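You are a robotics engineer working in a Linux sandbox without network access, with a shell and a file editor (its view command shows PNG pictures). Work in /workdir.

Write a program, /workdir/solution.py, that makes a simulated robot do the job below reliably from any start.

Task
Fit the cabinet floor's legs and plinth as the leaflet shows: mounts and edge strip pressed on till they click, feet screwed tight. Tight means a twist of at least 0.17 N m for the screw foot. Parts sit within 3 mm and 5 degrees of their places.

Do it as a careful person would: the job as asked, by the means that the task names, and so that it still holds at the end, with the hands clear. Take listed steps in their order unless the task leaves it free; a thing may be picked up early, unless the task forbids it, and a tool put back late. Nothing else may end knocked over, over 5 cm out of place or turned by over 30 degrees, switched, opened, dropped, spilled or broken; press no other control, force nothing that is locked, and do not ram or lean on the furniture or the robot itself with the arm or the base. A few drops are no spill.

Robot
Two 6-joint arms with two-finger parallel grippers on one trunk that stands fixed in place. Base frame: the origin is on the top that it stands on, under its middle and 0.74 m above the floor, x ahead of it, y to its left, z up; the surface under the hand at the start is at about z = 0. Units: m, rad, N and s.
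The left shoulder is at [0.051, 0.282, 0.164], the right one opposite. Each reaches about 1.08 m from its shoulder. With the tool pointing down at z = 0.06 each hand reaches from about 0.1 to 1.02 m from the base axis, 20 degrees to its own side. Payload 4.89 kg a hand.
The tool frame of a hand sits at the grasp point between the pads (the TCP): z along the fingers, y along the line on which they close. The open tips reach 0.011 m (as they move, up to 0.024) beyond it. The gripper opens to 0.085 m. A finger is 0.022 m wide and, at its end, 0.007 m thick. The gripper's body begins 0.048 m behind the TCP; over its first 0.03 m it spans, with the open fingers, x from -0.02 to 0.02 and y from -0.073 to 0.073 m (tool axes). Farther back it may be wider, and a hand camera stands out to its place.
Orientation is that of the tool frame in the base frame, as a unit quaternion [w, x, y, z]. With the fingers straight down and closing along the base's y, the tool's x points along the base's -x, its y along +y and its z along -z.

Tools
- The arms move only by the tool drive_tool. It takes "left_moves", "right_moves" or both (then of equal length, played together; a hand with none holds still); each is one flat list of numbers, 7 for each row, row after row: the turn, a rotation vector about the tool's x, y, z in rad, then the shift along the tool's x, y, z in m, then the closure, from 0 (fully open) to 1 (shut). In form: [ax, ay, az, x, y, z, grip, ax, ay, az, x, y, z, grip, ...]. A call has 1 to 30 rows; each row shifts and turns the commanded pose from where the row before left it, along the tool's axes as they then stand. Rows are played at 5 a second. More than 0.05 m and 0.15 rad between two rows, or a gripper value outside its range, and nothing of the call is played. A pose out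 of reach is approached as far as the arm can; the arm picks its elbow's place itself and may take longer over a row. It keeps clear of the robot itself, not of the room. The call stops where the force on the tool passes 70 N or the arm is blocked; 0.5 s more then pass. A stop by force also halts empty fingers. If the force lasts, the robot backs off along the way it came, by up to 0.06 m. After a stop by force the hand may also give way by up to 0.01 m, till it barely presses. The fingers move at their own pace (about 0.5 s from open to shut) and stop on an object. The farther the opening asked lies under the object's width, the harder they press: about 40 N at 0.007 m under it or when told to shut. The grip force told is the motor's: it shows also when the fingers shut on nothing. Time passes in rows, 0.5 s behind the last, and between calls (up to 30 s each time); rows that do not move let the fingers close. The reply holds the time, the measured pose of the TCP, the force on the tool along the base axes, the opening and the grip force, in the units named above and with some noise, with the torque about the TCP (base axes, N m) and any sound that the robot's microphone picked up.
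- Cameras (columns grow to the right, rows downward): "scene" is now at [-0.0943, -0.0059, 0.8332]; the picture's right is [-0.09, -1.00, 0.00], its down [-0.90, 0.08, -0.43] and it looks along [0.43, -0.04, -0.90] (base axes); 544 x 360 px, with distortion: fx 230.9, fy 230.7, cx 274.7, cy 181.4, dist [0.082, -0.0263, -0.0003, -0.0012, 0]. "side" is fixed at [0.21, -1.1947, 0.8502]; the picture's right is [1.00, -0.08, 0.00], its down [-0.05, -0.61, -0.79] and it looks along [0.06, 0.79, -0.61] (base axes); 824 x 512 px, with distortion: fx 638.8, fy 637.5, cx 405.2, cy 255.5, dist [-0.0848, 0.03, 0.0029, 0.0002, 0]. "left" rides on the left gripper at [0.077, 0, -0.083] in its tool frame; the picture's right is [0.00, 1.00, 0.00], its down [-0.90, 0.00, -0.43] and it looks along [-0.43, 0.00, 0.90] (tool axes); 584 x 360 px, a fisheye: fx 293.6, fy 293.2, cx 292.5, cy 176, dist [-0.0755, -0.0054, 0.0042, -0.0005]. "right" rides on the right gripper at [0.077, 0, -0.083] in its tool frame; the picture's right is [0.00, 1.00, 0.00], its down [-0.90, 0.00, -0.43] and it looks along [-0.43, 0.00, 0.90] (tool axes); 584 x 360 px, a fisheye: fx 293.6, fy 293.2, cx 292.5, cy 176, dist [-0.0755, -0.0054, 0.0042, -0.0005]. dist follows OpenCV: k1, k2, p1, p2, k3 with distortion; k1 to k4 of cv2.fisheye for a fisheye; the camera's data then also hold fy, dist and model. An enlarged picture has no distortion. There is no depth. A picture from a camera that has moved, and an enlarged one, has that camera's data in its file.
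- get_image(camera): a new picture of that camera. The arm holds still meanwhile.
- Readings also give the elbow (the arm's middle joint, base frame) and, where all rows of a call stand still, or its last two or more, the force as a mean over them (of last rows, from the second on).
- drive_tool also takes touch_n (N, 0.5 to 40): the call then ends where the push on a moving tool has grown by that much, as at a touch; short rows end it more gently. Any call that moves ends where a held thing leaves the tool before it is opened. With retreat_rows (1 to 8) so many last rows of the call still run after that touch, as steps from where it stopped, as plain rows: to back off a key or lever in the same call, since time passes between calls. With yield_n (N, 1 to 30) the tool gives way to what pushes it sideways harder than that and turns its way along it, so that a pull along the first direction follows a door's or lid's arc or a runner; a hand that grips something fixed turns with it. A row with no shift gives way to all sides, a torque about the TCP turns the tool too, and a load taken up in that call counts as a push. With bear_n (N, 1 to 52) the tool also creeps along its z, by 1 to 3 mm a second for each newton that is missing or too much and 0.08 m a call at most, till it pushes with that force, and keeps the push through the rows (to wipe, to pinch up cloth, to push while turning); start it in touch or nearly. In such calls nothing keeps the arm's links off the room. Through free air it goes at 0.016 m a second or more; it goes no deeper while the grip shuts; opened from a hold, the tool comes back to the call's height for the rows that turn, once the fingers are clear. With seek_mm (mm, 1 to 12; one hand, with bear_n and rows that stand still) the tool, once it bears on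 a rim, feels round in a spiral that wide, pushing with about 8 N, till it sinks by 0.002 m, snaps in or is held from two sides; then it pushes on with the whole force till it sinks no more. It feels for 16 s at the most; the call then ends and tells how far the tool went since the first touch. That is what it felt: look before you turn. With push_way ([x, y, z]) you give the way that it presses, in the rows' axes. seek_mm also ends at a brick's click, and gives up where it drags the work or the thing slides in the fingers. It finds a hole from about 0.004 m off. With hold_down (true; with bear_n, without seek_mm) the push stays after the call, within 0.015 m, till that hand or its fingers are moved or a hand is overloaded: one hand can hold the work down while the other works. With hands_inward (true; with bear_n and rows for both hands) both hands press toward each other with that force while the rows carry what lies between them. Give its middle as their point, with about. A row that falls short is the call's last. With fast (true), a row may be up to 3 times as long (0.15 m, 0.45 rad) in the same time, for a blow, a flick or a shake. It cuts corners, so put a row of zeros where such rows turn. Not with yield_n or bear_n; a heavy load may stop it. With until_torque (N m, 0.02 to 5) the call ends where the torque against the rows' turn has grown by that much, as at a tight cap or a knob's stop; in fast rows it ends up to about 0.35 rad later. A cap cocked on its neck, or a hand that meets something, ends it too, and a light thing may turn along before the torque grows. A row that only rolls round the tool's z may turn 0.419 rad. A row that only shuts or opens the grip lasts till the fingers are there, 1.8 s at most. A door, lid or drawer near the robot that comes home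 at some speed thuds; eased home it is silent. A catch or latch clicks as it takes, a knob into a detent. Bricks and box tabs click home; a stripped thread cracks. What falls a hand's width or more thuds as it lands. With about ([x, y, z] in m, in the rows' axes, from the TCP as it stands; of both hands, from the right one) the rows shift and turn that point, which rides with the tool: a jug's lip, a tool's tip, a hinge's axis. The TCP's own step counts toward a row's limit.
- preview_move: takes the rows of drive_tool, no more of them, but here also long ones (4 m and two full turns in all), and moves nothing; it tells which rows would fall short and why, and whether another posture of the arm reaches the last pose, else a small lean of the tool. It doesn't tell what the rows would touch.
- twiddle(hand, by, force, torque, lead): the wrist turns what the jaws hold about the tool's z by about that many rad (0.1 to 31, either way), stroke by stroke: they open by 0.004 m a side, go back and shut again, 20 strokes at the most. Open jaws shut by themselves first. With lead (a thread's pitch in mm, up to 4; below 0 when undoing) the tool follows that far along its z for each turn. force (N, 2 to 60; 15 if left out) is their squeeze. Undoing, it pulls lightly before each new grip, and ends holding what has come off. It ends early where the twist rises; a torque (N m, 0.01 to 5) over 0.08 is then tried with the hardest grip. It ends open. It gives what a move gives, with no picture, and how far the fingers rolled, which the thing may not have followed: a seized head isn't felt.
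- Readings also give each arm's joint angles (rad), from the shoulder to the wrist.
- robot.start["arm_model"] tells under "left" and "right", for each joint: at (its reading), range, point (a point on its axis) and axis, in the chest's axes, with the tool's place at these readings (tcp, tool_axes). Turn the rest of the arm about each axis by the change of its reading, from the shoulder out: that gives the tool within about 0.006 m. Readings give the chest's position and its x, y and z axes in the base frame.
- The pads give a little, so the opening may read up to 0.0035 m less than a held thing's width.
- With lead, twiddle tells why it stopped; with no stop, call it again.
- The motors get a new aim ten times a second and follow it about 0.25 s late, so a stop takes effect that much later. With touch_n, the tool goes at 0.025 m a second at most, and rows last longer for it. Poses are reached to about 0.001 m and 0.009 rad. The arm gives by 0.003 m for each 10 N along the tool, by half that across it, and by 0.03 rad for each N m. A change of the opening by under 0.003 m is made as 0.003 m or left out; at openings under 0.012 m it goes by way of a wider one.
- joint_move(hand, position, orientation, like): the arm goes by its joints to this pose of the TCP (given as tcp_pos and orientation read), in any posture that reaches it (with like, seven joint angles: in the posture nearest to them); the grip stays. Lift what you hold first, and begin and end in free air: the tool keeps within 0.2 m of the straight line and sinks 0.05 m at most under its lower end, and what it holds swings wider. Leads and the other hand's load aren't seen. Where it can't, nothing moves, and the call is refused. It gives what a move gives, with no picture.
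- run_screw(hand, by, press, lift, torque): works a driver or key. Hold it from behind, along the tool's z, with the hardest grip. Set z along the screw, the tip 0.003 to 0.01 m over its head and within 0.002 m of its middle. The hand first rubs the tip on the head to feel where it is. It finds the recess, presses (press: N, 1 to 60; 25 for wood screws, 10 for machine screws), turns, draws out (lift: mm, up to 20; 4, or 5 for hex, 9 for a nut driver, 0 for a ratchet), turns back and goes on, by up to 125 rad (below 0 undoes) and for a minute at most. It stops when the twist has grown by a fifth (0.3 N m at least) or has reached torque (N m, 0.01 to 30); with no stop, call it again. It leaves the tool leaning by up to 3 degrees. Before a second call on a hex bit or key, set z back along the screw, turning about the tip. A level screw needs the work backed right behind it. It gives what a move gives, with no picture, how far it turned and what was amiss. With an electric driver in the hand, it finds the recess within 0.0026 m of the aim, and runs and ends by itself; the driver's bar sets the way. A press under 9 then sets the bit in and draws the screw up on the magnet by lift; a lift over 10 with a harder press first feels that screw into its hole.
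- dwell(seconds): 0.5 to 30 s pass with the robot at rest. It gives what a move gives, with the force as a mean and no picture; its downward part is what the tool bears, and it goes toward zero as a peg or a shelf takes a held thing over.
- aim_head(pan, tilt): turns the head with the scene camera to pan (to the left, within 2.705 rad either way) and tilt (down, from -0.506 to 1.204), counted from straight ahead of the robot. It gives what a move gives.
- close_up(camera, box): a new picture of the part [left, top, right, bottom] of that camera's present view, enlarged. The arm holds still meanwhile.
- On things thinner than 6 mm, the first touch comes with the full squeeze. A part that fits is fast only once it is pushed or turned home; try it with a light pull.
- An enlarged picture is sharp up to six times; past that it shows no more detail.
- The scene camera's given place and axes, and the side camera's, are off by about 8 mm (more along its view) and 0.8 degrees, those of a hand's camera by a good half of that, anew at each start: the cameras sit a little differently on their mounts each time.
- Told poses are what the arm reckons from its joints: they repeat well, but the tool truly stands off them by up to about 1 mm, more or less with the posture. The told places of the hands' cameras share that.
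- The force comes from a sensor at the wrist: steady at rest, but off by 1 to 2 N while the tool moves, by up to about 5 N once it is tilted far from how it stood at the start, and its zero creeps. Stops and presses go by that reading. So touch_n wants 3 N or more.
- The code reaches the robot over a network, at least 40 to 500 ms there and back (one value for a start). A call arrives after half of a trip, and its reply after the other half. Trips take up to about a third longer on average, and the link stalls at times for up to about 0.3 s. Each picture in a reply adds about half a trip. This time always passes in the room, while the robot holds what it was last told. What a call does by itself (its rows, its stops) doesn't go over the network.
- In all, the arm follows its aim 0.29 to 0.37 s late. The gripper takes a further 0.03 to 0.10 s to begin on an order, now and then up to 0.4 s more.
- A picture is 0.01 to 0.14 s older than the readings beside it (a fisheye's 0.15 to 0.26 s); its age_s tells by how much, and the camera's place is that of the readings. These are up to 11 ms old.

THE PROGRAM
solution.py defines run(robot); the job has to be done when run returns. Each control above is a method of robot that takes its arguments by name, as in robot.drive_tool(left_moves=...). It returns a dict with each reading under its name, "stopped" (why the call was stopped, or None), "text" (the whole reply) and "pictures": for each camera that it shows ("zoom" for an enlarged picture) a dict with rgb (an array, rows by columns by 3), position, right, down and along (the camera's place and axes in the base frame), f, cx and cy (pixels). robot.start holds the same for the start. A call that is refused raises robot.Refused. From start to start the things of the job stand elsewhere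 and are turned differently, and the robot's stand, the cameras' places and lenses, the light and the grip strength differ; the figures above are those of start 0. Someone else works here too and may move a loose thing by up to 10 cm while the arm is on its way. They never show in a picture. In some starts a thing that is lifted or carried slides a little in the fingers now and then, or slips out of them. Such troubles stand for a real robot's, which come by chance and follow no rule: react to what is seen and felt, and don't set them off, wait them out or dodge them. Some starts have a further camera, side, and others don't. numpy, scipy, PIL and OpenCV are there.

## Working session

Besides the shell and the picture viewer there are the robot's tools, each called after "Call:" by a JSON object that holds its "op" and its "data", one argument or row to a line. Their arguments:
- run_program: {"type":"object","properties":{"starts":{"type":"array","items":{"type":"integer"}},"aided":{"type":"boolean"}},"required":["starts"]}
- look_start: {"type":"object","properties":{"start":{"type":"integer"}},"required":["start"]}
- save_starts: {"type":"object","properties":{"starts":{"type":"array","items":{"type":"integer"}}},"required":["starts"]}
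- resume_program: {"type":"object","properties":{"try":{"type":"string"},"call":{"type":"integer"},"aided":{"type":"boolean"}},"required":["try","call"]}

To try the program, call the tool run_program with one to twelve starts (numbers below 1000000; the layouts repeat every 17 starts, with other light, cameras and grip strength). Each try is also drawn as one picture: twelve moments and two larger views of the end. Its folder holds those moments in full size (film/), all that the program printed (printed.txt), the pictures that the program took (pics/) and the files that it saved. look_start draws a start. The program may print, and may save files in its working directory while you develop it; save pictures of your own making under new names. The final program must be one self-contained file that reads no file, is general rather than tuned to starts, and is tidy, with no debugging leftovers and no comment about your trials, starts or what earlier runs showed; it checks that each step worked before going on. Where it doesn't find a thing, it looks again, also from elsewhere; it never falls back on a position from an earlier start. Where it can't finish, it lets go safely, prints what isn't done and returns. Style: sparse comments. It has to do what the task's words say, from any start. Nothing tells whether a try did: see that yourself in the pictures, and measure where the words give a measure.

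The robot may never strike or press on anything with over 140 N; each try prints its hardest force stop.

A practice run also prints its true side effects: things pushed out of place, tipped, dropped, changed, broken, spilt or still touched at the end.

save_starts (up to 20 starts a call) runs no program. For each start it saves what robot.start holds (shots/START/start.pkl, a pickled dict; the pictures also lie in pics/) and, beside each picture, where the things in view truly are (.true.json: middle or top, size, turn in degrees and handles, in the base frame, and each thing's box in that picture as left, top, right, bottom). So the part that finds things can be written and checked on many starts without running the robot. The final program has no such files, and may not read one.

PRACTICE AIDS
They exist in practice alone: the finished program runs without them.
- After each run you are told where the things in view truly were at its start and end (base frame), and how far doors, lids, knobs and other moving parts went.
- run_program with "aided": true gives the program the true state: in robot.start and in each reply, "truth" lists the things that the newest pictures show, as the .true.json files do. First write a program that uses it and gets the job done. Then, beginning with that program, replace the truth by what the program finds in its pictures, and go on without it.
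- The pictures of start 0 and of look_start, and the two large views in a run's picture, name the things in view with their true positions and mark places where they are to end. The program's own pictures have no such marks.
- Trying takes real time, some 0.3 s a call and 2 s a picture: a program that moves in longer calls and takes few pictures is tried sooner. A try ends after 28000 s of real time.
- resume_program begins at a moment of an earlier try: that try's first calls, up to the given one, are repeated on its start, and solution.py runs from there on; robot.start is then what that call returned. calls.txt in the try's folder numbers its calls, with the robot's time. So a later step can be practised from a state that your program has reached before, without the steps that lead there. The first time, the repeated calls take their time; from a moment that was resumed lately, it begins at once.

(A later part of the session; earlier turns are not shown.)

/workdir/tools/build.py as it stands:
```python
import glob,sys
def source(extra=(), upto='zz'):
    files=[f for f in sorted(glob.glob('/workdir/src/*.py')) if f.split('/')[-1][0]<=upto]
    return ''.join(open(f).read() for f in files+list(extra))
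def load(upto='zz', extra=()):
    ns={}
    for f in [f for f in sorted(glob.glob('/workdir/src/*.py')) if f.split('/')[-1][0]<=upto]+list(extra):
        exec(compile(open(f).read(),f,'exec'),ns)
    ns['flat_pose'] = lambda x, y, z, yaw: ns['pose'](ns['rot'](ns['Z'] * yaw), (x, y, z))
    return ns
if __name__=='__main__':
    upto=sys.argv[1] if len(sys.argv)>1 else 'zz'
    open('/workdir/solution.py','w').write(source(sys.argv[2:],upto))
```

```bash
cd /workdir && cat src/c_arm.py src/d_kit.py; awk '$1>=0' runs/056_start113/log.txt | grep -E -B6 -A8 "not where it was" | grep -v "follow_panel" | cut -c1-200
```

```text
# ---------------------------------------------------------------- the arms

UPPER_ARM, FOREARM, SIDE_STEP, WRIST_LINK, TOOL_LENGTH = 0.425, 0.392, 0.134, 0.1, 0.242
FULL_GAP = 0.0852
CAMERA = pose(frame([-0.4297, 0, 0.903], np.array([-0.903, 0, -0.4297])), (0.077, 0, -0.083))


def tip_reach(gap):
    return 0.011 + math.sqrt(0.0575 ** 2 - (gap / 2 - 0.0057) ** 2) - 0.044


def hand_balls(gap):
    """Rows of x, y, z, radius and spare margin in the tool frame."""
    h, tip, swing = gap / 2, tip_reach(gap), 0.8 * (1 - gap / FULL_GAP)
    knuckle, heel = np.array([h + 0.0075, tip - 0.0445]), np.array([h + 0.0255, tip - 0.051])
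    crank = np.array([0.0306, -0.0835]) + 0.0321 * heading(swing - 0.19)[:2]
    finger = [(x, h + 0.004, tip - z, 0.004, 0) for x in (-0.007, 0, 0.007) for z in np.arange(0.004, 0.036, 0.0075)]
    finger += [(x, h + y, tip - 0.001, 0.001, 0) for x in (-0.01, 0.01) for y in (0.001, 0.006)]
    finger += [(x, h + 0.008, tip - z, 0.005, 0) for x in (-0.004, 0.004) for z in (0.014, 0.024, 0.033)]
    finger += [(x, *knuckle, 0.008, 0.001) for x in (-0.0115, 0, 0.0115)]
    finger += [(x, *(knuckle + heel) / 2, 0.007, 0.001) for x in (-0.007, 0.007)]
    finger += [(x, *heel + t * (crank - heel), 0.008, 0.002) for x in (-0.007, 0.007) for t in (0, 0.33, 0.67, 1)]
    finger += [(x, *knuckle + t * ((0.0132, -0.0775) - knuckle), 0.007, 0.001) for x in (-0.0125, 0.0125)
               for t in (0.25, 0.5)]
    finger += [(0, 0.022, -0.073, 0.022, 0.002), (-0.038, 0.01, -0.087, 0.018, 0.005),
               (-0.038, 0.01, -0.103, 0.018, 0.005)]
    body = [(0, 0, -0.07, 0.022, 0.002), (0, 0, -0.105, 0.04, 0.005), (0, 0, -0.14, 0.043, 0.005),
            (0.083, 0, -0.095, 0.022, 0.005), (0.052, 0, -0.108, 0.012, 0.005)]
    return np.vstack([finger, np.multiply(finger, (1, -1, 1, 1, 1)), body])


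ROUGH_HAND = np.array([(0, 0, -0.14, 0.043), (0, 0, -0.1, 0.045), (0.083, 0, -0.095, 0.024), (-0.038, 0, -0.095, 0.026)]
                      + [(0, s * y, z, r) for s in (-1, 1)
                         for y, z, r in ((0.05, -0.08, 0.025), (0.045, -0.045, 0.03), (0.028, 0.0, 0.03))])


class Arm:
    """Kinematics in the elbow-up, wrist-out posture; q holds the six moving joints."""

    def __init__(self, side, start):
        model = start["arm_model"][side]
        self.sign = 1 if side == "left" else -1
        self.shoulder = np.add(start["chest position"], model["point"][0])
        self.low, self.high = np.delete(np.array(model["range"]), 2, 0).T + [[0.09], [-0.09]]
        self.low[2], self.low[4], self.high[4] = 0.3, 0.35, math.pi - 0.35
        self.widest = self.low[0]

    def links(self, q):
        """The tool poses and, from the base outward, the links as (one end, other end, radius)."""
        q = np.atleast_2d(q)
        out = np.column_stack([np.cos(q[:, 0]), -self.sign * np.sin(q[:, 0]), np.zeros(len(q))])
        inner = -self.sign * np.cross(Z, out)
        tipped = lambda a: np.sin(a)[:, None] * out + np.cos(a)[:, None] * Z
        pitch = q[:, 1] + q[:, 2] - q[:, 3]
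        shoulder = self.shoulder + 0 * out
        elbow = shoulder + UPPER_ARM * tipped(q[:, 1])
        wrist = elbow + FOREARM * tipped(q[:, 1] + q[:, 2])
        link = tipped(pitch + math.pi / 2)
        hub = wrist + SIDE_STEP * inner + WRIST_LINK * link
        z = np.cos(q[:, 4:5]) * inner - np.sin(q[:, 4:5]) * tipped(pitch)
        x = self.sign * np.sin(q[:, 5:6]) * np.cross(z, link) - np.cos(q[:, 5:6]) * link
        T = np.tile(np.eye(4), (len(q), 1, 1))
        T[:, :3] = np.stack([x, np.cross(z, x), z, hub + TOOL_LENGTH * z], -1)
        upper, fore = 0.138 * inner, 0.007 * inner
        return T, [(shoulder + upper, shoulder + upper + 0.14 * (elbow - shoulder), 0.087),
                   (shoulder - 0.13 * Z, shoulder + 0.012 * Z, 0.072),
                   (shoulder + upper, elbow + upper, 0.052),
                   (elbow + fore, elbow + upper, 0.085),
                   (elbow + fore, wrist + fore, 0.045),
                   (wrist + fore, wrist + fore + 0.1 * (elbow - wrist), 0.068),
                   (wrist + 0.05 * inner, wrist + SIDE_STEP * inner, 0.045),
                   (hub - 0.11 * link, hub + 0.005 * link, 0.043),
                   (hub - 0.026 * z, hub + 0.08 * z, 0.043)]

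    def tool(self, q):
        return self.links(q)[0][0]

    def solve(self, T):
        """Joint angles for tool poses; NaN where they are out of reach."""
        T = np.reshape(T, (-1, 4, 4))
        x, z = T[:, :3, 0], T[:, :3, 2]
        hub = T[:, :3, 3] - TOOL_LENGTH * z - self.shoulder
        dot = lambda a, b: (a * b).sum(1)
        with np.errstate(invalid="ignore"):
            away = np.hypot(hub[:, 0], hub[:, 1])
            turn = wrap(np.arctan2(hub[:, 1], hub[:, 0]) + self.sign * np.arcsin(SIDE_STEP / away))
            out = np.column_stack([np.cos(turn), np.sin(turn), np.zeros(len(T))])
            swing = np.arccos(np.clip(dot(z, -self.sign * np.cross(Z, out)), -1, 1))
            pitch = np.arctan2(-dot(z, out), -z[:, 2])
            r, h = dot(hub, out) - WRIST_LINK * np.cos(pitch), hub[:, 2] + WRIST_LINK * np.sin(pitch)
            bend = np.arccos((r * r + h * h - UPPER_ARM ** 2 - FOREARM ** 2) / (2 * UPPER_ARM * FOREARM))
            lift = np.arctan2(r, h) - np.arctan2(FOREARM * np.sin(bend), UPPER_ARM + FOREARM * np.cos(bend))
            link = np.cos(pitch)[:, None] * out - np.sin(pitch)[:, None] * Z
            roll = np.arctan2(self.sign * dot(x, np.cross(z, link)), -dot(x, link))
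            q = np.column_stack([-self.sign * turn, lift, bend, lift + bend - pitch, swing, roll])
            q[~((q >= self.low) & (q <= self.high)).all(1) | (away < 0.16)] = np.nan
        return q

    def body(self, q, hand=True):
        T, links = self.links(q)
        solids = [capsule(a[0], b[0], r) for a, b, r in links]
        solids.append(cylinder(0.077, (0, 0.1), *self.shoulder[:2]))
        if hand:
            solids += [Solid(T[0] @ shift(*b[:3]), (0, 0, 0), grow=b[3]) for b in ROUGH_HAND]
        return solids

    def clearance(self, q, solids, balls, most=0.03):
        """Least free distance of arm and hand from the solids and from the arm itself, per posture."""
        q = np.reshape(q, (-1, 6))
        out = np.full(len(q), -1.0)
        ok = np.flatnonzero(~np.isnan(q).any(1))
        if not len(ok):
            return out
        T, links = self.links(q[ok])
        place = lambda b: b[:, :3] @ T[:, :3, :3].transpose(0, 2, 1) + T[:, None, :3, 3]
        beads = [a[:, None] + (b - a)[:, None] * np.linspace(first, 1, n)[:, None]
                 for (a, b, _), first, n in zip(links, (0, 0, 0.3, 0, 0, 0, 0, 0, 0), (3, 0, 6, 3, 9, 2, 3, 4, 4))]
        sizes = [np.full(b.shape[1], link[2]) for b, link in zip(beads, links)]
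        free = np.minimum(gaps(solids, place(balls), balls[:, 3] + balls[:, 4], most).min(1),
                          gaps(solids, np.hstack(beads[1:]), np.hstack(sizes[1:]) + 0.008, most).min(1))
        hub = T[:, :2, 3] - TOOL_LENGTH * T[:, :2, 2] - self.shoulder[:2]
        musts = [gaps(solids, beads[0], sizes[0], 0.01).min(1) - 0.003,
                 hub[:, 0] * np.cos(q[ok, 0]) - self.sign * hub[:, 1] * np.sin(q[ok, 0]) - 0.07]
        rough = balls[(balls[:, 3] > 0.0075) | (balls[:, 3] < 0.002)]
        pts, radii = np.hstack([place(rough)] + beads[5:]), np.hstack([rough[:, 3]] + sizes[5:])
        for k, (a, b, r) in enumerate(links[:6]):
            n = len(radii) if k < 3 else len(rough)
            rel, along = pts[:, :n] - a[:, None], (b - a)[:, None]
            rel -= np.clip(rel @ along.transpose(0, 2, 1) / (along * along).sum(-1, keepdims=True), 0, 1) * along
            musts.append((np.sqrt(np.einsum("ijk,ijk->ij", rel, rel)) - radii[:n]).min(1) - r - 0.006)
        out[ok] = np.minimum(free, np.where(np.min(musts, 0) > 0, most, np.min(musts, 0)))
        return out

    def route(self, a, b, solids, balls, margin=0.02):
        """A list of postures from a to b whose straight joins are free, or None."""
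        weight = np.array([1, 1, 0.8, 0.4, 0.4, 0.2])
        length = lambda p, q: np.linalg.norm((q - p) * weight, axis=-1)
        ends = np.minimum(self.clearance([a, b], solids, balls) - 0.003, margin)

        def free_part(p, q):
            way = p + (q - p) * np.linspace(0, 1, 2 + int(length(p, q) / 0.025))[1:, None]
            need = np.minimum(margin, np.minimum(ends[0] + 0.04 * length(a, way), ends[1] + 0.04 * length(b, way)))
            hit = np.flatnonzero(self.clearance(way, solids, balls) < need)
            return way[:hit[0] if len(hit) else None], not len(hit)

        if free_part(a, b)[1]:
            return [a, b]
        rng = np.random.default_rng(0)
        trees = [[(a, None)], [(b, None)]]

        def grow(tree, aim):
            node = min(tree, key=lambda n: length(n[0], aim))
            way, whole = free_part(node[0], aim)
            if whole or len(way) > 3:
                tree.append((way[-1 if whole else -2], node))
            return whole

        def branch(node):
            return [node[0]] + branch(node[1]) if node else []

        for n in range(240):
            near = (a, b)[n % 2] + (b - a) * (0.5 - n % 2) * rng.uniform(0, 2) * (n > 5)
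            aim = self.solve(moved(self.tool(near), Z * rng.uniform(0.05, 0.3)))[0]
            if n > 20 or np.isnan(aim[0]):
                aim = np.where(np.isnan(aim), near, aim) + rng.normal(size=6) * min(0.6, n / 100) / np.sqrt(weight)
            grow(trees[n % 2], np.clip(aim, self.low, self.high))
            if grow(trees[1 - n % 2], trees[n % 2][-1][0]):
                break
        else:
            return None
        path = branch(trees[0][-1])[::-1] + branch(trees[1][-1])[1:]
        for _ in range(25):
            i, j = sorted(rng.integers(0, len(path) - 1, 2))
            p, q = (path[k] + (path[k + 1] - path[k]) * rng.random() ** power for k, power in ((i, 2), (j, 0.5)))
            if i < j and free_part(p, q)[1]:
                path = path[:i + 1] + [p, q] + path[j + 1:]
        return path

    def trace(self, path, step=0.047, turn=0.14):
        """Tool poses, one a row, along a list of postures."""
        fine = np.vstack([p + (q - p) * np.linspace(0, 1, 2 + int(np.abs(q - p).max() / 0.01))[1:, None]
                          for p, q in zip([path[0]] + path, path)])
        T = self.links(fine)[0]
        moves = np.linalg.norm(np.diff(T[:, :3, 3], axis=0), axis=1) / step
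        turns = np.arccos(np.clip(((T[1:, :3, :3] * T[:-1, :3, :3]).sum((1, 2)) - 1) / 2, -1, 1)) / turn
        used = np.r_[0, np.cumsum(np.max([moves, turns, np.abs(np.diff(fine, axis=0)).max(1) / 0.22], 0) + 1e-9)]
        marks = np.linspace(0, used[-1], 2 + int(used[-1]))[1:]
        return list(self.links(np.column_stack([np.interp(marks, used, c) for c in fine.T]))[0])


# ---------------------------------------------------------------- the kit and its surroundings

class Kind:
    """A shape with its colour, the turn after which it looks the same, and how many there are."""

    def __init__(self, name, colour, solids, period, count=1, sides=None):
        self.name, self.colour, self.solids, self.period, self.count = name, colour, solids, period, count
        self.sides = sides or colour
        self.corners = [s.corners() for s in solids]
        pts = np.vstack(self.corners)
        self.middle = (pts.min(0) + pts.max(0)) / 2
        self.radius = np.linalg.norm(pts - self.middle, axis=1).max()
        self.edges = np.vstack([s.edges(0.0015 if self.radius < 0.1 else 0.003) for s in solids])
        self.rests = [self.resting(np.eye(3))]
        self.stable = list(self.rests)

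    def resting(self, R, level=0.0):
        """The pose, centred over the origin, in which the thing touches a level surface."""
        T = pose(R, -R @ self.middle)
        return moved(T, Z * (level - apply(T, np.vstack(self.corners))[:, 2].min()))

    def balls(self, T):
        """Small balls over the thing's surface, for checking the way while it is carried."""
        pts = self.edges[:, 0]
        pts = pts[np.unique(np.floor(pts / 0.012 + 0.5), axis=0, return_index=True)[1]]
        return np.column_stack([apply(T, pts), np.tile((0.0015, 0.001), (len(pts), 1))])


class Thing:
    def __init__(self, kind, T, score=0.0):
        self.kind, self.T, self.views, self.score, self.backing = kind, T, [], score, 0.0
        self.doubted = False

    def centre(self):
        return apply(self.T, self.kind.middle)

    def bottom(self):
        return apply(self.T, np.vstack(self.kind.corners))[:, 2].min()

    def solids(self, grow=0.0):
        return [s.at(self.T, grow) for s in self.kind.solids]


def tipped(degrees, roll=0.0):
    return rot(X * math.radians(degrees)) @ rot(Z * math.radians(roll))


SEATS = [(x, y) for y in (-0.052, 0.052) for x in (-0.105, 0.105)]
HOLES = [(x + side, y, 0.0056) for x, y in SEATS for side in (-0.016, 0.016)]
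SOCKETS = [(x, y, r) for x, r in ((-0.0595, 0.0062), (-0.0275, 0.0062), (0.043, 0.0128)) for y in (-0.045, 0.045)]

PANEL = Kind("panel", "white", [box(0.15, 0.1, (-0.018, 0))], 2 * math.pi)
MOUNT = Kind("mount", "dark", [box(0.029, 0.021, (0, 0.0045), 0.008), cylinder(0.017, (0.0045, 0.05), bevel=(0, 0.001))]
             + [cylinder(0.005, (-0.011, 0), x, bevel=(0.0017, 0)) for x in (-0.016, 0.016)], math.pi, 4)
CLIP = Kind("clip", "red", [cylinder(0.022, (0, 0.022)), box(0.012, (-0.0486, -0.018), (0, 0.0035)),
                            box(0.012, (-0.0317, -0.028), (0, 0.03)), box(0.012, (-0.049, -0.0448), (0, 0.03))],
            2 * math.pi, 2)
FOOT = Kind("foot", "grey", [cylinder(0.0115, (0, 0.016), bevel=(0.002, 0)), cylinder(0.017, (0.016, 0.044)),
                             cylinder(0.0258, (0.044, 0.056))], 0, 4)
BOARD = Kind("board", "brown", [box(0.148, 0.006, (0, 0.078))], math.pi)
STRIP = Kind("strip", "grey", [box(0.1515, 0.00925, (0, 0.015))], math.pi, sides="pale")
BLOCK = Kind("block", "wood", [box(0.079, 0.079, (0, 0.024))], 2 * math.pi, 2)
CARTON = Kind("carton", "grey", [box(0.055, 0.04, (0, 0.06))], math.pi)
LEAFLET = Kind("leaflet", "grey", [box(0.21, 0.002, (0, 0.297)).at(pose(tipped(-27), (0, -0.095, 0.001))),
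                                   box(0.21, 0.0965, (0, 0.004))], 2 * math.pi)
RIM = Kind("rim", "brown", [box(0.15, (y, y), (-0.018, 0)) for y in (-0.1, 0.1)]
           + [box((x, x), 0.1, (-0.018, 0)) for x in (-0.15, 0.15)], math.pi)
LONG, PARTS = (BOARD, STRIP), (MOUNT, CLIP, FOOT, BOARD, STRIP)
STAND = [box(0.108, 0.021, (-0.008, 0.02))]
PROP = [box(0.21, (0.02, 0.1), (0, 0.22)), box(0.21, (-0.035, 0.1), (0, 0.11))]

# The ways in which each thing may lie, the usual ones first.
PANEL.rests = [PANEL.resting(np.eye(3), 0.003)]
BOARD.rests = [BOARD.resting(np.eye(3), 0.008)] + [BOARD.resting(tipped(roll)) for roll in (0, 90, 30, -30, 60, -60)]
STRIP.rests += [STRIP.resting(tipped(roll)) for roll in (90, 180)]
FOOT.rests += [FOOT.resting(tipped(72)), FOOT.resting(tipped(180))]
MOUNT.rests = [MOUNT.resting(tipped(95)), MOUNT.resting(tipped(0), 0.013), MOUNT.resting(tipped(32)),
               MOUNT.resting(tipped(105, 90)), MOUNT.resting(tipped(180)), MOUNT.resting(tipped(90), 0.011)]
CLIP.rests += [CLIP.resting(tipped(*turns)) for turns in ((189, 0), (90, 78.5), (90, -78.5), (93, 0))]
CLIP.stable = [CLIP.rests[0], CLIP.rests[4]]
MOUNT.stable = [MOUNT.rests[0], MOUNT.rests[2]]
FOOT.stable = FOOT.rests + [FOOT.resting(tipped(72, roll)) for roll in range(30, 180, 30)]


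def top_edges(kind, holes):
    """The rim of a slab's top and of the holes in it."""
    top, way = kind.corners[0][:, 2].max(), ring(1, 0, 16)
    return np.vstack([kind.edges[kind.edges[:, 0, 2] > top - 1e-6]] + [
        np.stack([r * way + (x, y, top), 0 * way - Z, 0 * way + Z, -way, np.cross(Z, way)], 1) for x, y, r in holes])


# These rims also show against the slab's own side: the panel's brown front and all sides of a block.
PANEL.edges, BLOCK.edges = top_edges(PANEL, HOLES), top_edges(BLOCK, SOCKETS)
PANEL.edges[PANEL.edges[:, 0, 1] < -0.0999, 1] = -Z
BLOCK.edges[:, 1:3] = Z, -Z
  530 #231 slide_on True h (-0.2) 
  533 #234 fill ======== clip True loose 0 
  533 #234 next_move left foot (557.5,-219.5,28.9) cost 1.0 w51 lean 0,0 FINAL to (407.5,-22.7,56.9) [2.0s]
  547 #239 look (557.5,-219.5,28.9) True 
  547 #239 review foot False err (-93.5,22.5,0.9) yaw 0.0 tilt 0.0/180 z [-0. -0.  1.] 
  547 #239 inspect SETBACK a foot is not where it was
  547 #239 take SETBACK a foot is not where it was
  549 #241 look (560.0,-240.0,20.0) True 
  549 #241 search foot True 
  549 #241 next_move left foot (354.6,-393.9,27.3) cost 1.1 w51 lean 0,0 FINAL to (407.5,-22.7,56.9) 
  560 #246 look (354.6,-393.9,27.3) True 
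  560 #246 review foot False err (52.6,43.1,7.3) yaw 0.0 tilt 0.2/72 z [-0.  0.  1.] 
  560 #246 inspect SETBACK a foot is not where it was
  560 #246 take SETBACK a foot is not where it was
  562 #248 look (360.0,-440.0,20.0) True 
  562 #248 search foot True 
  562 #248 next_move left foot (402.4,476.0,28.3) cost 1.2 w51 lean 0,0 FINAL to (407.5,-22.7,56.9) 
  570 #250 inspect err (0.2,0.6,-0.2) yaw 0.0 tilt 0.4/0 
  576 #253      l {'touch_n': 6} 13 p (402.3,475.2,57.0) F [0.4, 0.3, 1.3] T [-0.01, 0.05, 0.0] gap 0.066 q5 -0.258  
  580 #255 take True gap 51.6 
  586 #258      l {'touch_n': 6} 7 p (407.0,-22.5,155.5) F [0.4, 0.5, 0.4] T [-0.05, 0.06, 0.0] gap 0.0516 q5 -0.405  
```

```bash
cd /workdir && grep -hoE "HEARD [a-z, ]+" runs/05[016]_*/log.txt | sort | uniq -c | sort -rn | head; python tools/build.py zz exp/dbg.py
```

```text
    401 HEARD snap 
    223 HEARD pop 
      5 HEARD pop stopped in row 
      3 HEARD snap stopped in row 
      1 HEARD snap, pop 
```

Call:
{"op": "run_program", "data": {
  "starts": [119,120,121,122,123,124,125,126,127,128,129,130],
  "aided": true
}}

```text
start 119: the program ran to its end; ended at 1008 s after 492 calls; force stops 0; side effects: none; picture: runs/057_start119/film.png
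truly, at the start (base frame, m): cabinet floor panel middle [0.275, -0.049, 0.012], turned -8.0 degrees; plinth clip middle [0.429, 0.306, 0.015], turned -164.0 degrees; plinth clip middle [0.437, -0.383, 0.015], turned -164.0 degrees; plinth board middle [0.34, 0.16, 0.047], turned 0.0 degrees; leg mount middle [0.503, 0.247, 0.02], turned -124.0 degrees; screw foot middle [0.469, 0.4, 0.028], turned 24.0 degrees; leg mount middle [0.172, -0.38, 0.02], turned -93.0 degrees; screw foot middle [0.369, -0.521, 0.028], turned 119.0 degrees; leg mount middle [0.226, 0.416, 0.02], turned -164.0 degrees; screw foot middle [0.329, 0.388, 0.028], turned 80.0 degrees; leg mount middle [0.399, -0.238, 0.032], turned 7.0 degrees; screw foot middle [0.223, -0.479, 0.028], turned 49.0 degrees; plinth edge strip middle [0.272, -0.261, 0.008], turned -170.0 degrees; leaflet middle [0.638, -0.111, 0.133], turned -95.0 degrees; taped screw carton middle [0.71, -0.6, 0.03], turned -98.0 degrees
truly, at the end (base frame, m): cabinet floor panel middle [0.275, -0.05, 0.012], turned -9.0 degrees; plinth clip middle [0.16, -0.099, 0.041], turned -9.0 degrees; plinth clip middle [0.368, -0.132, 0.041], turned -9.0 degrees; plinth board middle [0.261, -0.14, 0.069], turned -9.0 degrees; leg mount middle [0.387, -0.015, 0.041], turned 170.0 degrees; screw foot middle [0.387, -0.015, 0.083], turned -22.0 degrees; leg mount middle [0.163, -0.084, 0.041], turned 170.0 degrees; screw foot middle [0.179, 0.018, 0.083], turned -133.0 degrees; leg mount middle [0.179, 0.018, 0.041], turned 171.0 degrees; screw foot middle [0.37, -0.117, 0.083], turned 22.0 degrees; leg mount middle [0.37, -0.117, 0.041], turned 170.0 degrees; screw foot middle [0.163, -0.084, 0.083], turned -131.0 degrees; plinth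 edge strip middle [0.261, -0.141, 0.103], turned -9.0 degrees
All parts are fitted.

start 120: the program ran to its end; ended at 1262 s after 592 calls; force stops 0; side effects: none; picture: runs/057_start120/film.png
truly, at the start (base frame, m): cabinet floor panel middle [0.228, -0.171, 0.012], turned -13.0 degrees; plinth clip middle [0.479, 0.163, 0.015], turned 53.0 degrees; plinth clip middle [0.513, -0.504, 0.015], turned -83.0 degrees; plinth board middle [0.34, 0.06, 0.047], turned 0.0 degrees; leg mount middle [0.344, 0.301, 0.02], turned 1.0 degrees; screw foot middle [0.108, 0.225, 0.028], turned 17.0 degrees; leg mount middle [0.298, -0.362, 0.02], turned 89.0 degrees; screw foot middle [0.192, -0.579, 0.028], turned 51.0 degrees; leg mount middle [0.444, 0.28, 0.02], turned -171.0 degrees; screw foot middle [0.196, 0.158, 0.028], turned 142.0 degrees; leg mount middle [0.195, -0.359, 0.02], turned -73.0 degrees; screw foot middle [0.343, -0.594, 0.028], turned 52.0 degrees; plinth edge strip middle [0.488, -0.268, 0.008], turned -92.0 degrees; leaflet middle [0.633, -0.103, 0.133], turned -89.0 degrees
truly, at the end (base frame, m): cabinet floor panel middle [0.229, -0.172, 0.012], turned -13.0 degrees; plinth clip middle [0.316, -0.261, 0.041], turned -13.0 degrees; plinth clip middle [0.111, -0.214, 0.041], turned -13.0 degrees; plinth board middle [0.207, -0.261, 0.069], turned -13.0 degrees; leg mount middle [0.319, -0.246, 0.041], turned -14.0 degrees; screw foot middle [0.319, -0.246, 0.083], turned -44.0 degrees; leg mount middle [0.138, -0.098, 0.041], turned 166.0 degrees; screw foot middle [0.115, -0.199, 0.083], turned -4.0 degrees; leg mount middle [0.343, -0.145, 0.041], turned -14.0 degrees; screw foot middle [0.343, -0.145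, 0.083], turned 114.0 degrees; leg mount middle [0.115, -0.199, 0.041], turned -13.0 degrees; screw foot middle [0.138, -0.098, 0.083], turned 165.0 degrees; plinth edge strip middle [0.207, -0.261, 0.103], turned 167.0 degrees
All parts are fitted.

start 121: the program ran to its end; ended at 1021 s after 515 calls; force stops 0; side effects: none; picture: runs/057_start121/film.png
truly, at the start (base frame, m): cabinet floor panel middle [0.199, 0.16, 0.012], turned -84.0 degrees; plinth clip middle [0.546, 0.557, 0.015], turned 31.0 degrees; plinth clip middle [0.51, -0.227, 0.015], turned 22.0 degrees; plinth board middle [0.34, 0.36, 0.047], turned 0.0 degrees; leg mount middle [0.387, 0.245, 0.023], turned -96.0 degrees; screw foot middle [0.403, 0.472, 0.028], turned 117.0 degrees; leg mount middle [0.145, -0.176, 0.02], turned -82.0 degrees; screw foot middle [0.229, -0.292, 0.028], turned -164.0 degrees; leg mount middle [0.174, 0.549, 0.02], turned 49.0 degrees; screw foot middle [0.472, 0.297, 0.028], turned 107.0 degrees; leg mount middle [0.438, 0.102, 0.023], turned -3.0 degrees; screw foot middle [0.34, -0.335, 0.028], turned -26.0 degrees; plinth edge strip middle [0.351, -0.07, 0.008], turned -2.0 degrees; leaflet middle [0.629, 0.091, 0.133], turned -93.0 degrees
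truly, at the end (base frame, m): cabinet floor panel middle [0.276, 0.166, 0.012], turned -84.0 degrees; plinth clip middle [0.219, 0.055, 0.041], turned -85.0 degrees; plinth clip middle [0.199, 0.264, 0.041], turned -85.0 degrees; plinth board middle [0.185, 0.156, 0.069], turned -85.0 degrees; leg mount middle [0.317, 0.275, 0.041], turned -86.0 degrees; screw foot middle [0.317, 0.275, 0.083], turned 89.0 degrees; leg mount middle [0.234, 0.056, 0.041], turned -86.0 degrees; screw foot middle [0.214, 0.265, 0.083], turned -94.0 degrees; leg mount middle [0.214, 0.265, 0.041], turned 95.0 degrees; screw foot middle [0.337, 0.066, 0.083], turned 146.0 degrees; leg mount middle [0.337, 0.066, 0.041], turned -86.0 degrees; screw foot middle [0.234, 0.056, 0.083], turned 56.0 degrees; plinth edge strip middle [0.184, 0.156, 0.103], turned -85.0 degrees
All parts are fitted.

start 122: the program ran to its end; ended at 977 s after 484 calls; force stops 0; side effects: none; picture: runs/057_start122/film.png
truly, at the start (base frame, m): cabinet floor panel middle [0.33, -0.15, 0.012], turned -90.0 degrees; plinth clip middle [0.301, 0.325, 0.015], turned -139.0 degrees; plinth clip middle [0.465, -0.544, 0.015], turned 109.0 degrees; plinth board middle [0.34, 0.06, 0.047], turned 0.0 degrees; leg mount middle [0.51, 0.215, 0.02], turned 164.0 degrees; screw foot middle [0.158, 0.271, 0.028], turned 123.0 degrees; leg mount middle [0.204, -0.392, 0.02], turned 107.0 degrees; screw foot middle [0.192, -0.505, 0.028], turned 116.0 degrees; leg mount middle [0.172, 0.176, 0.02], turned 108.0 degrees; screw foot middle [0.421, 0.327, 0.028], turned 90.0 degrees; leg mount middle [0.504, -0.415, 0.02], turned 149.0 degrees; screw foot middle [0.31, -0.657, 0.028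], turned 92.0 degrees; plinth edge strip middle [0.34, -0.359, 0.008], turned 0.0 degrees; leaflet middle [0.63, -0.078, 0.133], turned -93.0 degrees
truly, at the end (base frame, m): cabinet floor panel middle [0.329, -0.151, 0.012], turned -90.0 degrees; plinth clip middle [0.262, -0.256, 0.041], turned -91.0 degrees; plinth clip middle [0.262, -0.046, 0.041], turned -91.0 degrees; plinth board middle [0.238, -0.152, 0.069], turned -90.0 degrees; leg mount middle [0.381, -0.046, 0.041], turned 89.0 degrees; screw foot middle [0.277, -0.047, 0.083], turned 112.0 degrees; leg mount middle [0.277, -0.256, 0.041], turned -91.0 degrees; screw foot middle [0.277, -0.256, 0.083], turned -105.0 degrees; leg mount middle [0.277, -0.047, 0.041], turned 89.0 degrees; screw foot middle [0.381, -0.256, 0.083], turned 49.0 degrees; leg mount middle [0.381, -0.256, 0.041], turned -91.0 degrees; screw foot middle [0.381, -0.046, 0.083], turned -159.0 degrees; plinth edge strip middle [0.237, -0.152, 0.103], turned 90.0 degrees
All parts are fitted.

start 123: the program ran to its end; ended at 1009 s after 514 calls; force stops 0; side effects: none; picture: runs/057_start123/film.png
truly, at the start (base frame, m): cabinet floor panel middle [0.283, -0.095, 0.012], turned 176.0 degrees; plinth clip middle [0.353, 0.32, 0.015], turned 179.0 degrees; plinth clip middle [0.538, -0.479, 0.015], turned -8.0 degrees; plinth board middle [0.34, 0.06, 0.047], turned 0.0 degrees; leg mount middle [0.489, 0.206, 0.02], turned -104.0 degrees; screw foot middle [0.106, 0.146, 0.028], turned -12.0 degrees; leg mount middle [0.405, -0.342, 0.027], turned -82.0 degrees; screw foot middle [0.136, -0.27, 0.028], turned -79.0 degrees; leg mount middle [0.181, 0.134, 0.02], turned 89.0 degrees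; screw foot middle [0.19, 0.318, 0.028], turned 68.0 degrees; leg mount middle [0.18, -0.546, 0.02], turned -176.0 degrees; screw foot middle [0.447, -0.624, 0.028], turned -65.0 degrees; plinth edge strip middle [0.32, -0.358, 0.008], turned -9.0 degrees; leaflet middle [0.625, -0.174, 0.133], turned -85.0 degrees; taped screw carton middle [0.71, -0.7, 0.03], turned -98.0 degrees
truly, at the end (base frame, m): cabinet floor panel middle [0.284, -0.096, 0.012], turned 176.0 degrees; plinth clip middle [0.393, -0.037, 0.041], turned 175.0 degrees; plinth clip middle [0.184, -0.021, 0.041], turned 175.0 degrees; plinth board middle [0.292, -0.005, 0.069], turned -4.0 degrees; leg mount middle [0.392, -0.052, 0.041], turned 175.0 degrees; screw foot middle [0.392, -0.052, 0.083], turned -47.0 degrees; leg mount middle [0.183, -0.036, 0.041], turned -5.0 degrees; screw foot middle [0.183, -0.036, 0.083], turned -55.0 degrees; leg mount middle [0.385, -0.155, 0.041], turned 175.0 degrees; screw foot middle [0.176, -0.14, 0.083], turned -10.0 degrees; leg mount middle [0.176, -0.14, 0.041], turned -5.0 degrees; screw foot middle [0.385, -0.155, 0.083], turned 10.0 degrees; plinth edge strip middle [0.292, -0.004, 0.103], turned -4.0 degrees
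Setback: a clip is not where it was
All parts are fitted.

start 124: the program ran to its end; ended at 1009 s after 493 calls; force stops 0; side effects: none; picture: runs/057_start124/film.png
truly, at the start (base frame, m): cabinet floor panel middle [0.33, 0.05, 0.012], turned -90.0 degrees; plinth clip middle [0.514, 0.324, 0.015], turned -71.0 degrees; plinth clip middle [0.119, -0.241, 0.015], turned -26.0 degrees; plinth board middle [0.34, 0.26, 0.047], turned 0.0 degrees; leg mount middle [0.173, 0.315, 0.02], turned -17.0 degrees; screw foot middle [0.179, 0.501, 0.028], turned -106.0 degrees; leg mount middle [0.47, -0.216, 0.02], turned 149.0 degrees; screw foot middle [0.255, -0.325, 0.036], turned -90.0 degrees; leg mount middle [0.43, 0.443, 0.02], turned 128.0 degrees; screw foot middle [0.137, 0.131, 0.028], turned 163.0 degrees; leg mount middle [0.071, -0.111, 0.02], turned -34.0 degrees; screw foot middle [0.432, -0.387, 0.028], turned 64.0 degrees; plinth edge strip middle [0.261, -0.147, 0.008], turned -5.0 degrees; leaflet middle [0.628, 0.012, 0.133], turned -92.0 degrees
truly, at the end (base frame, m): cabinet floor panel middle [0.329, 0.051, 0.012], turned -90.0 degrees; plinth clip middle [0.262, 0.156, 0.041], turned -90.0 degrees; plinth clip middle [0.262, -0.054, 0.041], turned -91.0 degrees; plinth board middle [0.237, 0.05, 0.069], turned 90.0 degrees; leg mount middle [0.277, 0.156, 0.041], turned -90.0 degrees; screw foot middle [0.277, 0.156, 0.083], turned -162.0 degrees; leg mount middle [0.381, 0.156, 0.041], turned -91.0 degrees; screw foot middle [0.381, 0.156, 0.083], turned -15.0 degrees; leg mount middle [0.381, -0.055, 0.041], turned 90.0 degrees; screw foot middle [0.381, -0.055, 0.083], turned 178.0 degrees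; leg mount middle [0.277, -0.055, 0.041], turned 89.0 degrees; screw foot middle [0.277, -0.055, 0.083], turned 78.0 degrees; plinth edge strip middle [0.237, 0.05, 0.103], turned -90.0 degrees
All parts are fitted.

start 125: the program ran to its end; ended at 1072 s after 536 calls; force stops 0; side effects: none; picture: runs/057_start125/film.png
truly, at the start (base frame, m): cabinet floor panel middle [0.304, -0.064, 0.012], turned 91.0 degrees; plinth clip middle [0.546, 0.259, 0.015], turned 160.0 degrees; plinth clip middle [0.448, -0.534, 0.015], turned 84.0 degrees; plinth board middle [0.29, 0.11, 0.047], turned 0.0 degrees; leg mount middle [0.112, 0.286, 0.02], turned -47.0 degrees; screw foot middle [0.105, 0.188, 0.02], turned -83.0 degrees; leg mount middle [0.368, -0.283, 0.025], turned 102.0 degrees; screw foot middle [0.08, -0.549, 0.02], turned -100.0 degrees; leg mount middle [0.11, 0.082, 0.02], turned -165.0 degrees; screw foot middle [0.35, 0.299, 0.028], turned 17.0 degrees; leg mount middle [0.248, -0.324, 0.034], turned -102.0 degrees; screw foot middle [0.393, -0.393, 0.028], turned 103.0 degrees; plinth edge strip middle [0.29, -0.31, 0.008], turned 0.0 degrees; leaflet middle [0.601, -0.079, 0.133], turned -97.0 degrees
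truly, at the end (base frame, m): cabinet floor panel middle [0.303, -0.064, 0.012], turned 91.0 degrees; plinth clip middle [0.369, 0.041, 0.041], turned 91.0 degrees; plinth clip middle [0.372, -0.168, 0.041], turned 90.0 degrees; plinth board middle [0.395, -0.063, 0.069], turned 91.0 degrees; leg mount middle [0.357, -0.169, 0.041], turned 90.0 degrees; screw foot middle [0.253, -0.17, 0.083], turned 22.0 degrees; leg mount middle [0.25, 0.04, 0.041], turned -90.0 degrees; screw foot middle [0.357, -0.169, 0.083], turned 23.0 degrees; leg mount middle [0.354, 0.041, 0.041], turned 90.0 degrees; screw foot middle [0.25, 0.04, 0.083], turned 27.0 degrees; leg mount middle [0.253, -0.17, 0.041], turned 90.0 degrees; screw foot middle [0.354, 0.041, 0.083], turned 177.0 degrees; plinth edge strip middle [0.395, -0.063, 0.103], turned 91.0 degrees
All parts are fitted.

start 126: the program ran to its end; ended at 1169 s after 586 calls; force stops 0; side effects: none; picture: runs/057_start126/film.png
truly, at the start (base frame, m): cabinet floor panel middle [0.31, -0.11, 0.012], turned -170.0 degrees; plinth clip middle [0.545, 0.216, 0.015], turned 54.0 degrees; plinth clip middle [0.622, -0.477, 0.015], turned -73.0 degrees; plinth board middle [0.34, 0.06, 0.047], turned 0.0 degrees; leg mount middle [0.173, 0.253, 0.02], turned -129.0 degrees; screw foot middle [0.091, 0.105, 0.028], turned 98.0 degrees; leg mount middle [0.445, -0.578, 0.02], turned -4.0 degrees; screw foot middle [0.288, -0.288, 0.031], turned 1.0 degrees; leg mount middle [0.414, 0.138, 0.02], turned -144.0 degrees; screw foot middle [0.294, 0.341, 0.028], turned -86.0 degrees; leg mount middle [0.218, -0.387, 0.027], turned -53.0 degrees; screw foot middle [0.366, -0.595, 0.028],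 turned 65.0 degrees; plinth edge strip middle [0.34, -0.36, 0.008], turned 0.0 degrees; leaflet middle [0.634, -0.212, 0.133], turned -93.0 degrees; taped screw carton middle [0.71, -0.7, 0.03], turned -98.0 degrees
truly, at the end (base frame, m): cabinet floor panel middle [0.309, -0.109, 0.012], turned -171.0 degrees; plinth clip middle [0.402, -0.026, 0.041], turned -171.0 degrees; plinth clip middle [0.195, -0.061, 0.041], turned -171.0 degrees; plinth board middle [0.292, -0.019, 0.069], turned 9.0 degrees; leg mount middle [0.422, -0.144, 0.041], turned -172.0 degrees; screw foot middle [0.214, -0.178, 0.083], turned 70.0 degrees; leg mount middle [0.404, -0.041, 0.041], turned -172.0 degrees; screw foot middle [0.404, -0.041, 0.083], turned 33.0 degrees; leg mount middle [0.197, -0.075, 0.041], turned -171.0 degrees; screw foot middle [0.197, -0.075, 0.083], turned -151.0 degrees; leg mount middle [0.214, -0.178, 0.041], turned -172.0 degrees; screw foot middle [0.422, -0.144, 0.083], turned 143.0 degrees; plinth edge strip middle [0.292, -0.019, 0.103], turned 9.0 degrees
Setback: the left arm was held up (stopped in row 4 (left hand): the held thing left the tool; the commanded pose is now the measured one)
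Setback: the left arm was held up (stopped in row 4 (left hand): the held thing left the tool; the commanded pose is now the measured one)
Setback: the left arm was held up (stopped in row 5 (left hand): the held thing left the tool; the commanded pose is now the measured one)
All parts are fitted.

start 127: the program ran to its end; ended at 1009 s after 499 calls; force stops 0; side effects: none; picture: runs/057_start127/film.png
truly, at the start (base frame, m): cabinet floor panel middle [0.33, -0.05, 0.012], turned -90.0 degrees; plinth clip middle [0.556, 0.286, 0.015], turned 89.0 degrees; plinth clip middle [0.575, -0.311, 0.015], turned -8.0 degrees; plinth board middle [0.34, 0.16, 0.047], turned 0.0 degrees; leg mount middle [0.308, 0.404, 0.02], turned -12.0 degrees; screw foot middle [0.185, 0.275, 0.028], turned -55.0 degrees; leg mount middle [0.4, -0.286, 0.029], turned 179.0 degrees; screw foot middle [0.034, -0.262, 0.028], turned -156.0 degrees; leg mount middle [0.167, 0.011, 0.02], turned -121.0 degrees; screw foot middle [0.4, 0.383, 0.028], turned 3.0 degrees; leg mount middle [0.228, -0.261, 0.031], turned -173.0 degrees; screw foot middle [0.166, -0.527, 0.028], turned 21.0 degrees; plinth edge strip middle [0.34, -0.26, 0.008], turned 0.0 degrees; leaflet middle [0.655, -0.027, 0.133], turned -92.0 degrees
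truly, at the end (base frame, m): cabinet floor panel middle [0.33, -0.05, 0.012], turned -90.0 degrees; plinth clip middle [0.263, 0.055, 0.041], turned -90.0 degrees; plinth clip middle [0.262, -0.155, 0.041], turned -91.0 degrees; plinth board middle [0.238, -0.05, 0.069], turned -90.0 degrees; leg mount middle [0.277, -0.155, 0.041], turned -91.0 degrees; screw foot middle [0.381, -0.155, 0.083], turned -103.0 degrees; leg mount middle [0.382, 0.055, 0.041], turned -91.0 degrees; screw foot middle [0.382, 0.055, 0.083], turned -101.0 degrees; leg mount middle [0.278, 0.055, 0.041], turned 89.0 degrees; screw foot middle [0.278, 0.055, 0.083], turned -50.0 degrees; leg mount middle [0.381, -0.155, 0.041], turned 89.0 degrees; screw foot middle [0.277, -0.155, 0.083], turned 172.0 degrees; plinth edge strip middle [0.238, -0.05, 0.103], turned 90.0 degrees
All parts are fitted.

start 128: the program ran to its end; ended at 1396 s after 570 calls; force stops 0; side effects: none; picture: runs/057_start128/film.png
truly, at the start (base frame, m): cabinet floor panel middle [0.213, -0.012, 0.012], turned -95.0 degrees; plinth clip middle [0.461, 0.332, 0.015], turned 176.0 degrees; plinth clip middle [0.406, -0.275, 0.015], turned -170.0 degrees; plinth board middle [0.34, 0.21, 0.047], turned 0.0 degrees; leg mount middle [0.285, 0.437, 0.02], turned 81.0 degrees; screw foot middle [0.359, 0.523, 0.028], turned -53.0 degrees; leg mount middle [0.484, -0.392, 0.02], turned -178.0 degrees; screw foot middle [0.249, -0.49, 0.028], turned -116.0 degrees; leg mount middle [0.345, 0.29, 0.044], turned -90.0 degrees; screw foot middle [0.606, 0.337, 0.028], turned 129.0 degrees; leg mount middle [0.451, -0.005, 0.021], turned 122.0 degrees; screw foot middle [0.411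, -0.368, 0.02], turned 133.0 degrees; plinth edge strip middle [0.34, -0.21, 0.008], turned 0.0 degrees; leaflet middle [0.637, 0.03, 0.133], turned -85.0 degrees; taped screw carton middle [0.71, -0.55, 0.03], turned -98.0 degrees
truly, at the end (base frame, m): cabinet floor panel middle [0.27, -0.015, 0.012], turned -94.0 degrees; plinth clip middle [0.211, 0.095, 0.041], turned -95.0 degrees; plinth clip middle [0.195, -0.114, 0.041], turned -95.0 degrees; plinth board middle [0.179, -0.008, 0.069], turned 86.0 degrees; leg mount middle [0.21, -0.115, 0.041], turned 84.0 degrees; screw foot middle [0.21, -0.115, 0.083], turned -174.0 degrees; leg mount middle [0.226, 0.094, 0.041], turned 85.0 degrees; screw foot middle [0.314, -0.123, 0.083], turned -50.0 degrees; leg mount middle [0.33, 0.086, 0.041], turned -96.0 degrees; screw foot middle [0.33, 0.086, 0.083], turned 102.0 degrees; leg mount middle [0.314, -0.123, 0.041], turned 84.0 degrees; screw foot middle [0.226, 0.094, 0.083], turned -60.0 degrees; plinth edge strip middle [0.178, -0.008, 0.103], turned 86.0 degrees
Setback: the left arm was held up (stopped in row 13 (left hand): the held thing left the tool; the commanded pose is now the measured one)
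Setback: the left arm was held up (stopped in row 5 (left hand): the held thing left the tool; the commanded pose is now the measured one)
All parts are fitted.

start 129: the program ran to its end; ended at 1149 s after 557 calls; force stops 0; side effects: none; picture: runs/057_start129/film.png
truly, at the start (base frame, m): cabinet floor panel middle [0.349, -0.161, 0.012], turned 100.0 degrees; plinth clip middle [0.489, 0.134, 0.015], turned 62.0 degrees; plinth clip middle [0.414, -0.456, 0.015], turned 173.0 degrees; plinth board middle [0.34, 0.06, 0.047], turned 0.0 degrees; leg mount middle [0.182, -0.133, 0.02], turned 99.0 degrees; screw foot middle [0.104, 0.086, 0.028], turned -134.0 degrees; leg mount middle [0.527, -0.458, 0.02], turned 119.0 degrees; screw foot middle [0.424, -0.598, 0.028], turned -77.0 degrees; leg mount middle [0.272, 0.295, 0.02], turned 61.0 degrees; screw foot middle [0.625, 0.13, 0.028], turned 17.0 degrees; leg mount middle [0.184, -0.248, 0.02], turned 25.0 degrees; screw foot middle [0.152, -0.567, 0.028], turned -78.0 degrees; plinth edge strip middle [0.357, -0.374, 0.008], turned -6.0 degrees; leaflet middle [0.655, -0.186, 0.133], turned -91.0 degrees; taped screw carton middle [0.71, -0.7, 0.03], turned -98.0 degrees
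truly, at the end (base frame, m): cabinet floor panel middle [0.349, -0.161, 0.012], turned 100.0 degrees; plinth clip middle [0.396, -0.046, 0.041], turned 100.0 degrees; plinth clip middle [0.433, -0.253, 0.041], turned 100.0 degrees; plinth board middle [0.439, -0.145, 0.069], turned -80.0 degrees; leg mount middle [0.381, -0.049, 0.041], turned -80.0 degrees; screw foot middle [0.419, -0.255, 0.083], turned -134.0 degrees; leg mount middle [0.316, -0.274, 0.041], turned 99.0 degrees; screw foot middle [0.381, -0.049, 0.083], turned 16.0 degrees; leg mount middle [0.419, -0.255, 0.041], turned -81.0 degrees; screw foot middle [0.279, -0.067, 0.083], turned -8.0 degrees; leg mount middle [0.279, -0.067, 0.041], turned -81.0 degrees; screw foot middle [0.316, -0.274, 0.083], turned 54.0 degrees; plinth edge strip middle [0.44, -0.145, 0.103], turned -80.0 degrees
Setback: the right arm was held up (stopped in row 5 (right hand): the held thing left the tool; the commanded pose is now the measured one)
Setback: the left arm was held up (stopped in row 7 (left hand): the held thing left the tool; the commanded pose is now the measured one)
All parts are fitted.

start 130: the program ran to its end; ended at 1303 s after 539 calls; force stops 0; side effects: none; picture: runs/057_start130/film.png
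truly, at the start (base frame, m): cabinet floor panel middle [0.296, 0.013, 0.012], turned 9.0 degrees; plinth clip middle [0.552, 0.356, 0.015], turned -49.0 degrees; plinth clip middle [0.498, -0.316, 0.015], turned 163.0 degrees; plinth board middle [0.34, 0.26, 0.047], turned 0.0 degrees; leg mount middle [0.276, 0.289, 0.045], turned 0.0 degrees; screw foot middle [0.201, 0.425, 0.028], turned 116.0 degrees; leg mount middle [0.243, -0.428, 0.02], turned 56.0 degrees; screw foot middle [0.355, -0.394, 0.028], turned -62.0 degrees; leg mount middle [0.309, 0.538, 0.02], turned 170.0 degrees; screw foot middle [0.402, 0.475, 0.028], turned 61.0 degrees; leg mount middle [0.17, -0.338, 0.02], turned -17.0 degrees; screw foot middle [0.556, -0.22, 0.028], turned 167.0 degrees; plinth edge strip middle [0.225, -0.15, 0.008], turned 3.0 degrees; leaflet middle [0.649, 0.053, 0.133], turned -97.0 degrees
truly, at the end (base frame, m): cabinet floor panel middle [0.296, 0.013, 0.012], turned 9.0 degrees; plinth clip middle [0.203, -0.07, 0.041], turned 9.0 degrees; plinth clip middle [0.41, -0.036, 0.041], turned 9.0 degrees; plinth board middle [0.31, -0.078, 0.069], turned 9.0 degrees; leg mount middle [0.408, -0.021, 0.041], turned 9.0 degrees; screw foot middle [0.201, -0.056, 0.083], turned -178.0 degrees; leg mount middle [0.391, 0.081, 0.041], turned 8.0 degrees; screw foot middle [0.391, 0.081, 0.083], turned -16.0 degrees; leg mount middle [0.184, 0.047, 0.041], turned -172.0 degrees; screw foot middle [0.184, 0.047, 0.083], turned -10.0 degrees; leg mount middle [0.201, -0.056, 0.041], turned 8.0 degrees; screw foot middle [0.408, -0.022, 0.083], turned -176.0 degrees; plinth edge strip middle [0.31, -0.078, 0.103], turned 9.0 degrees
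Setback: the mount has shifted too far in the fingers
Setback: the left arm was held up (stopped in row 29 (left hand): the held thing left the tool; the commanded pose is now the measured one)
All parts are fitted.
```

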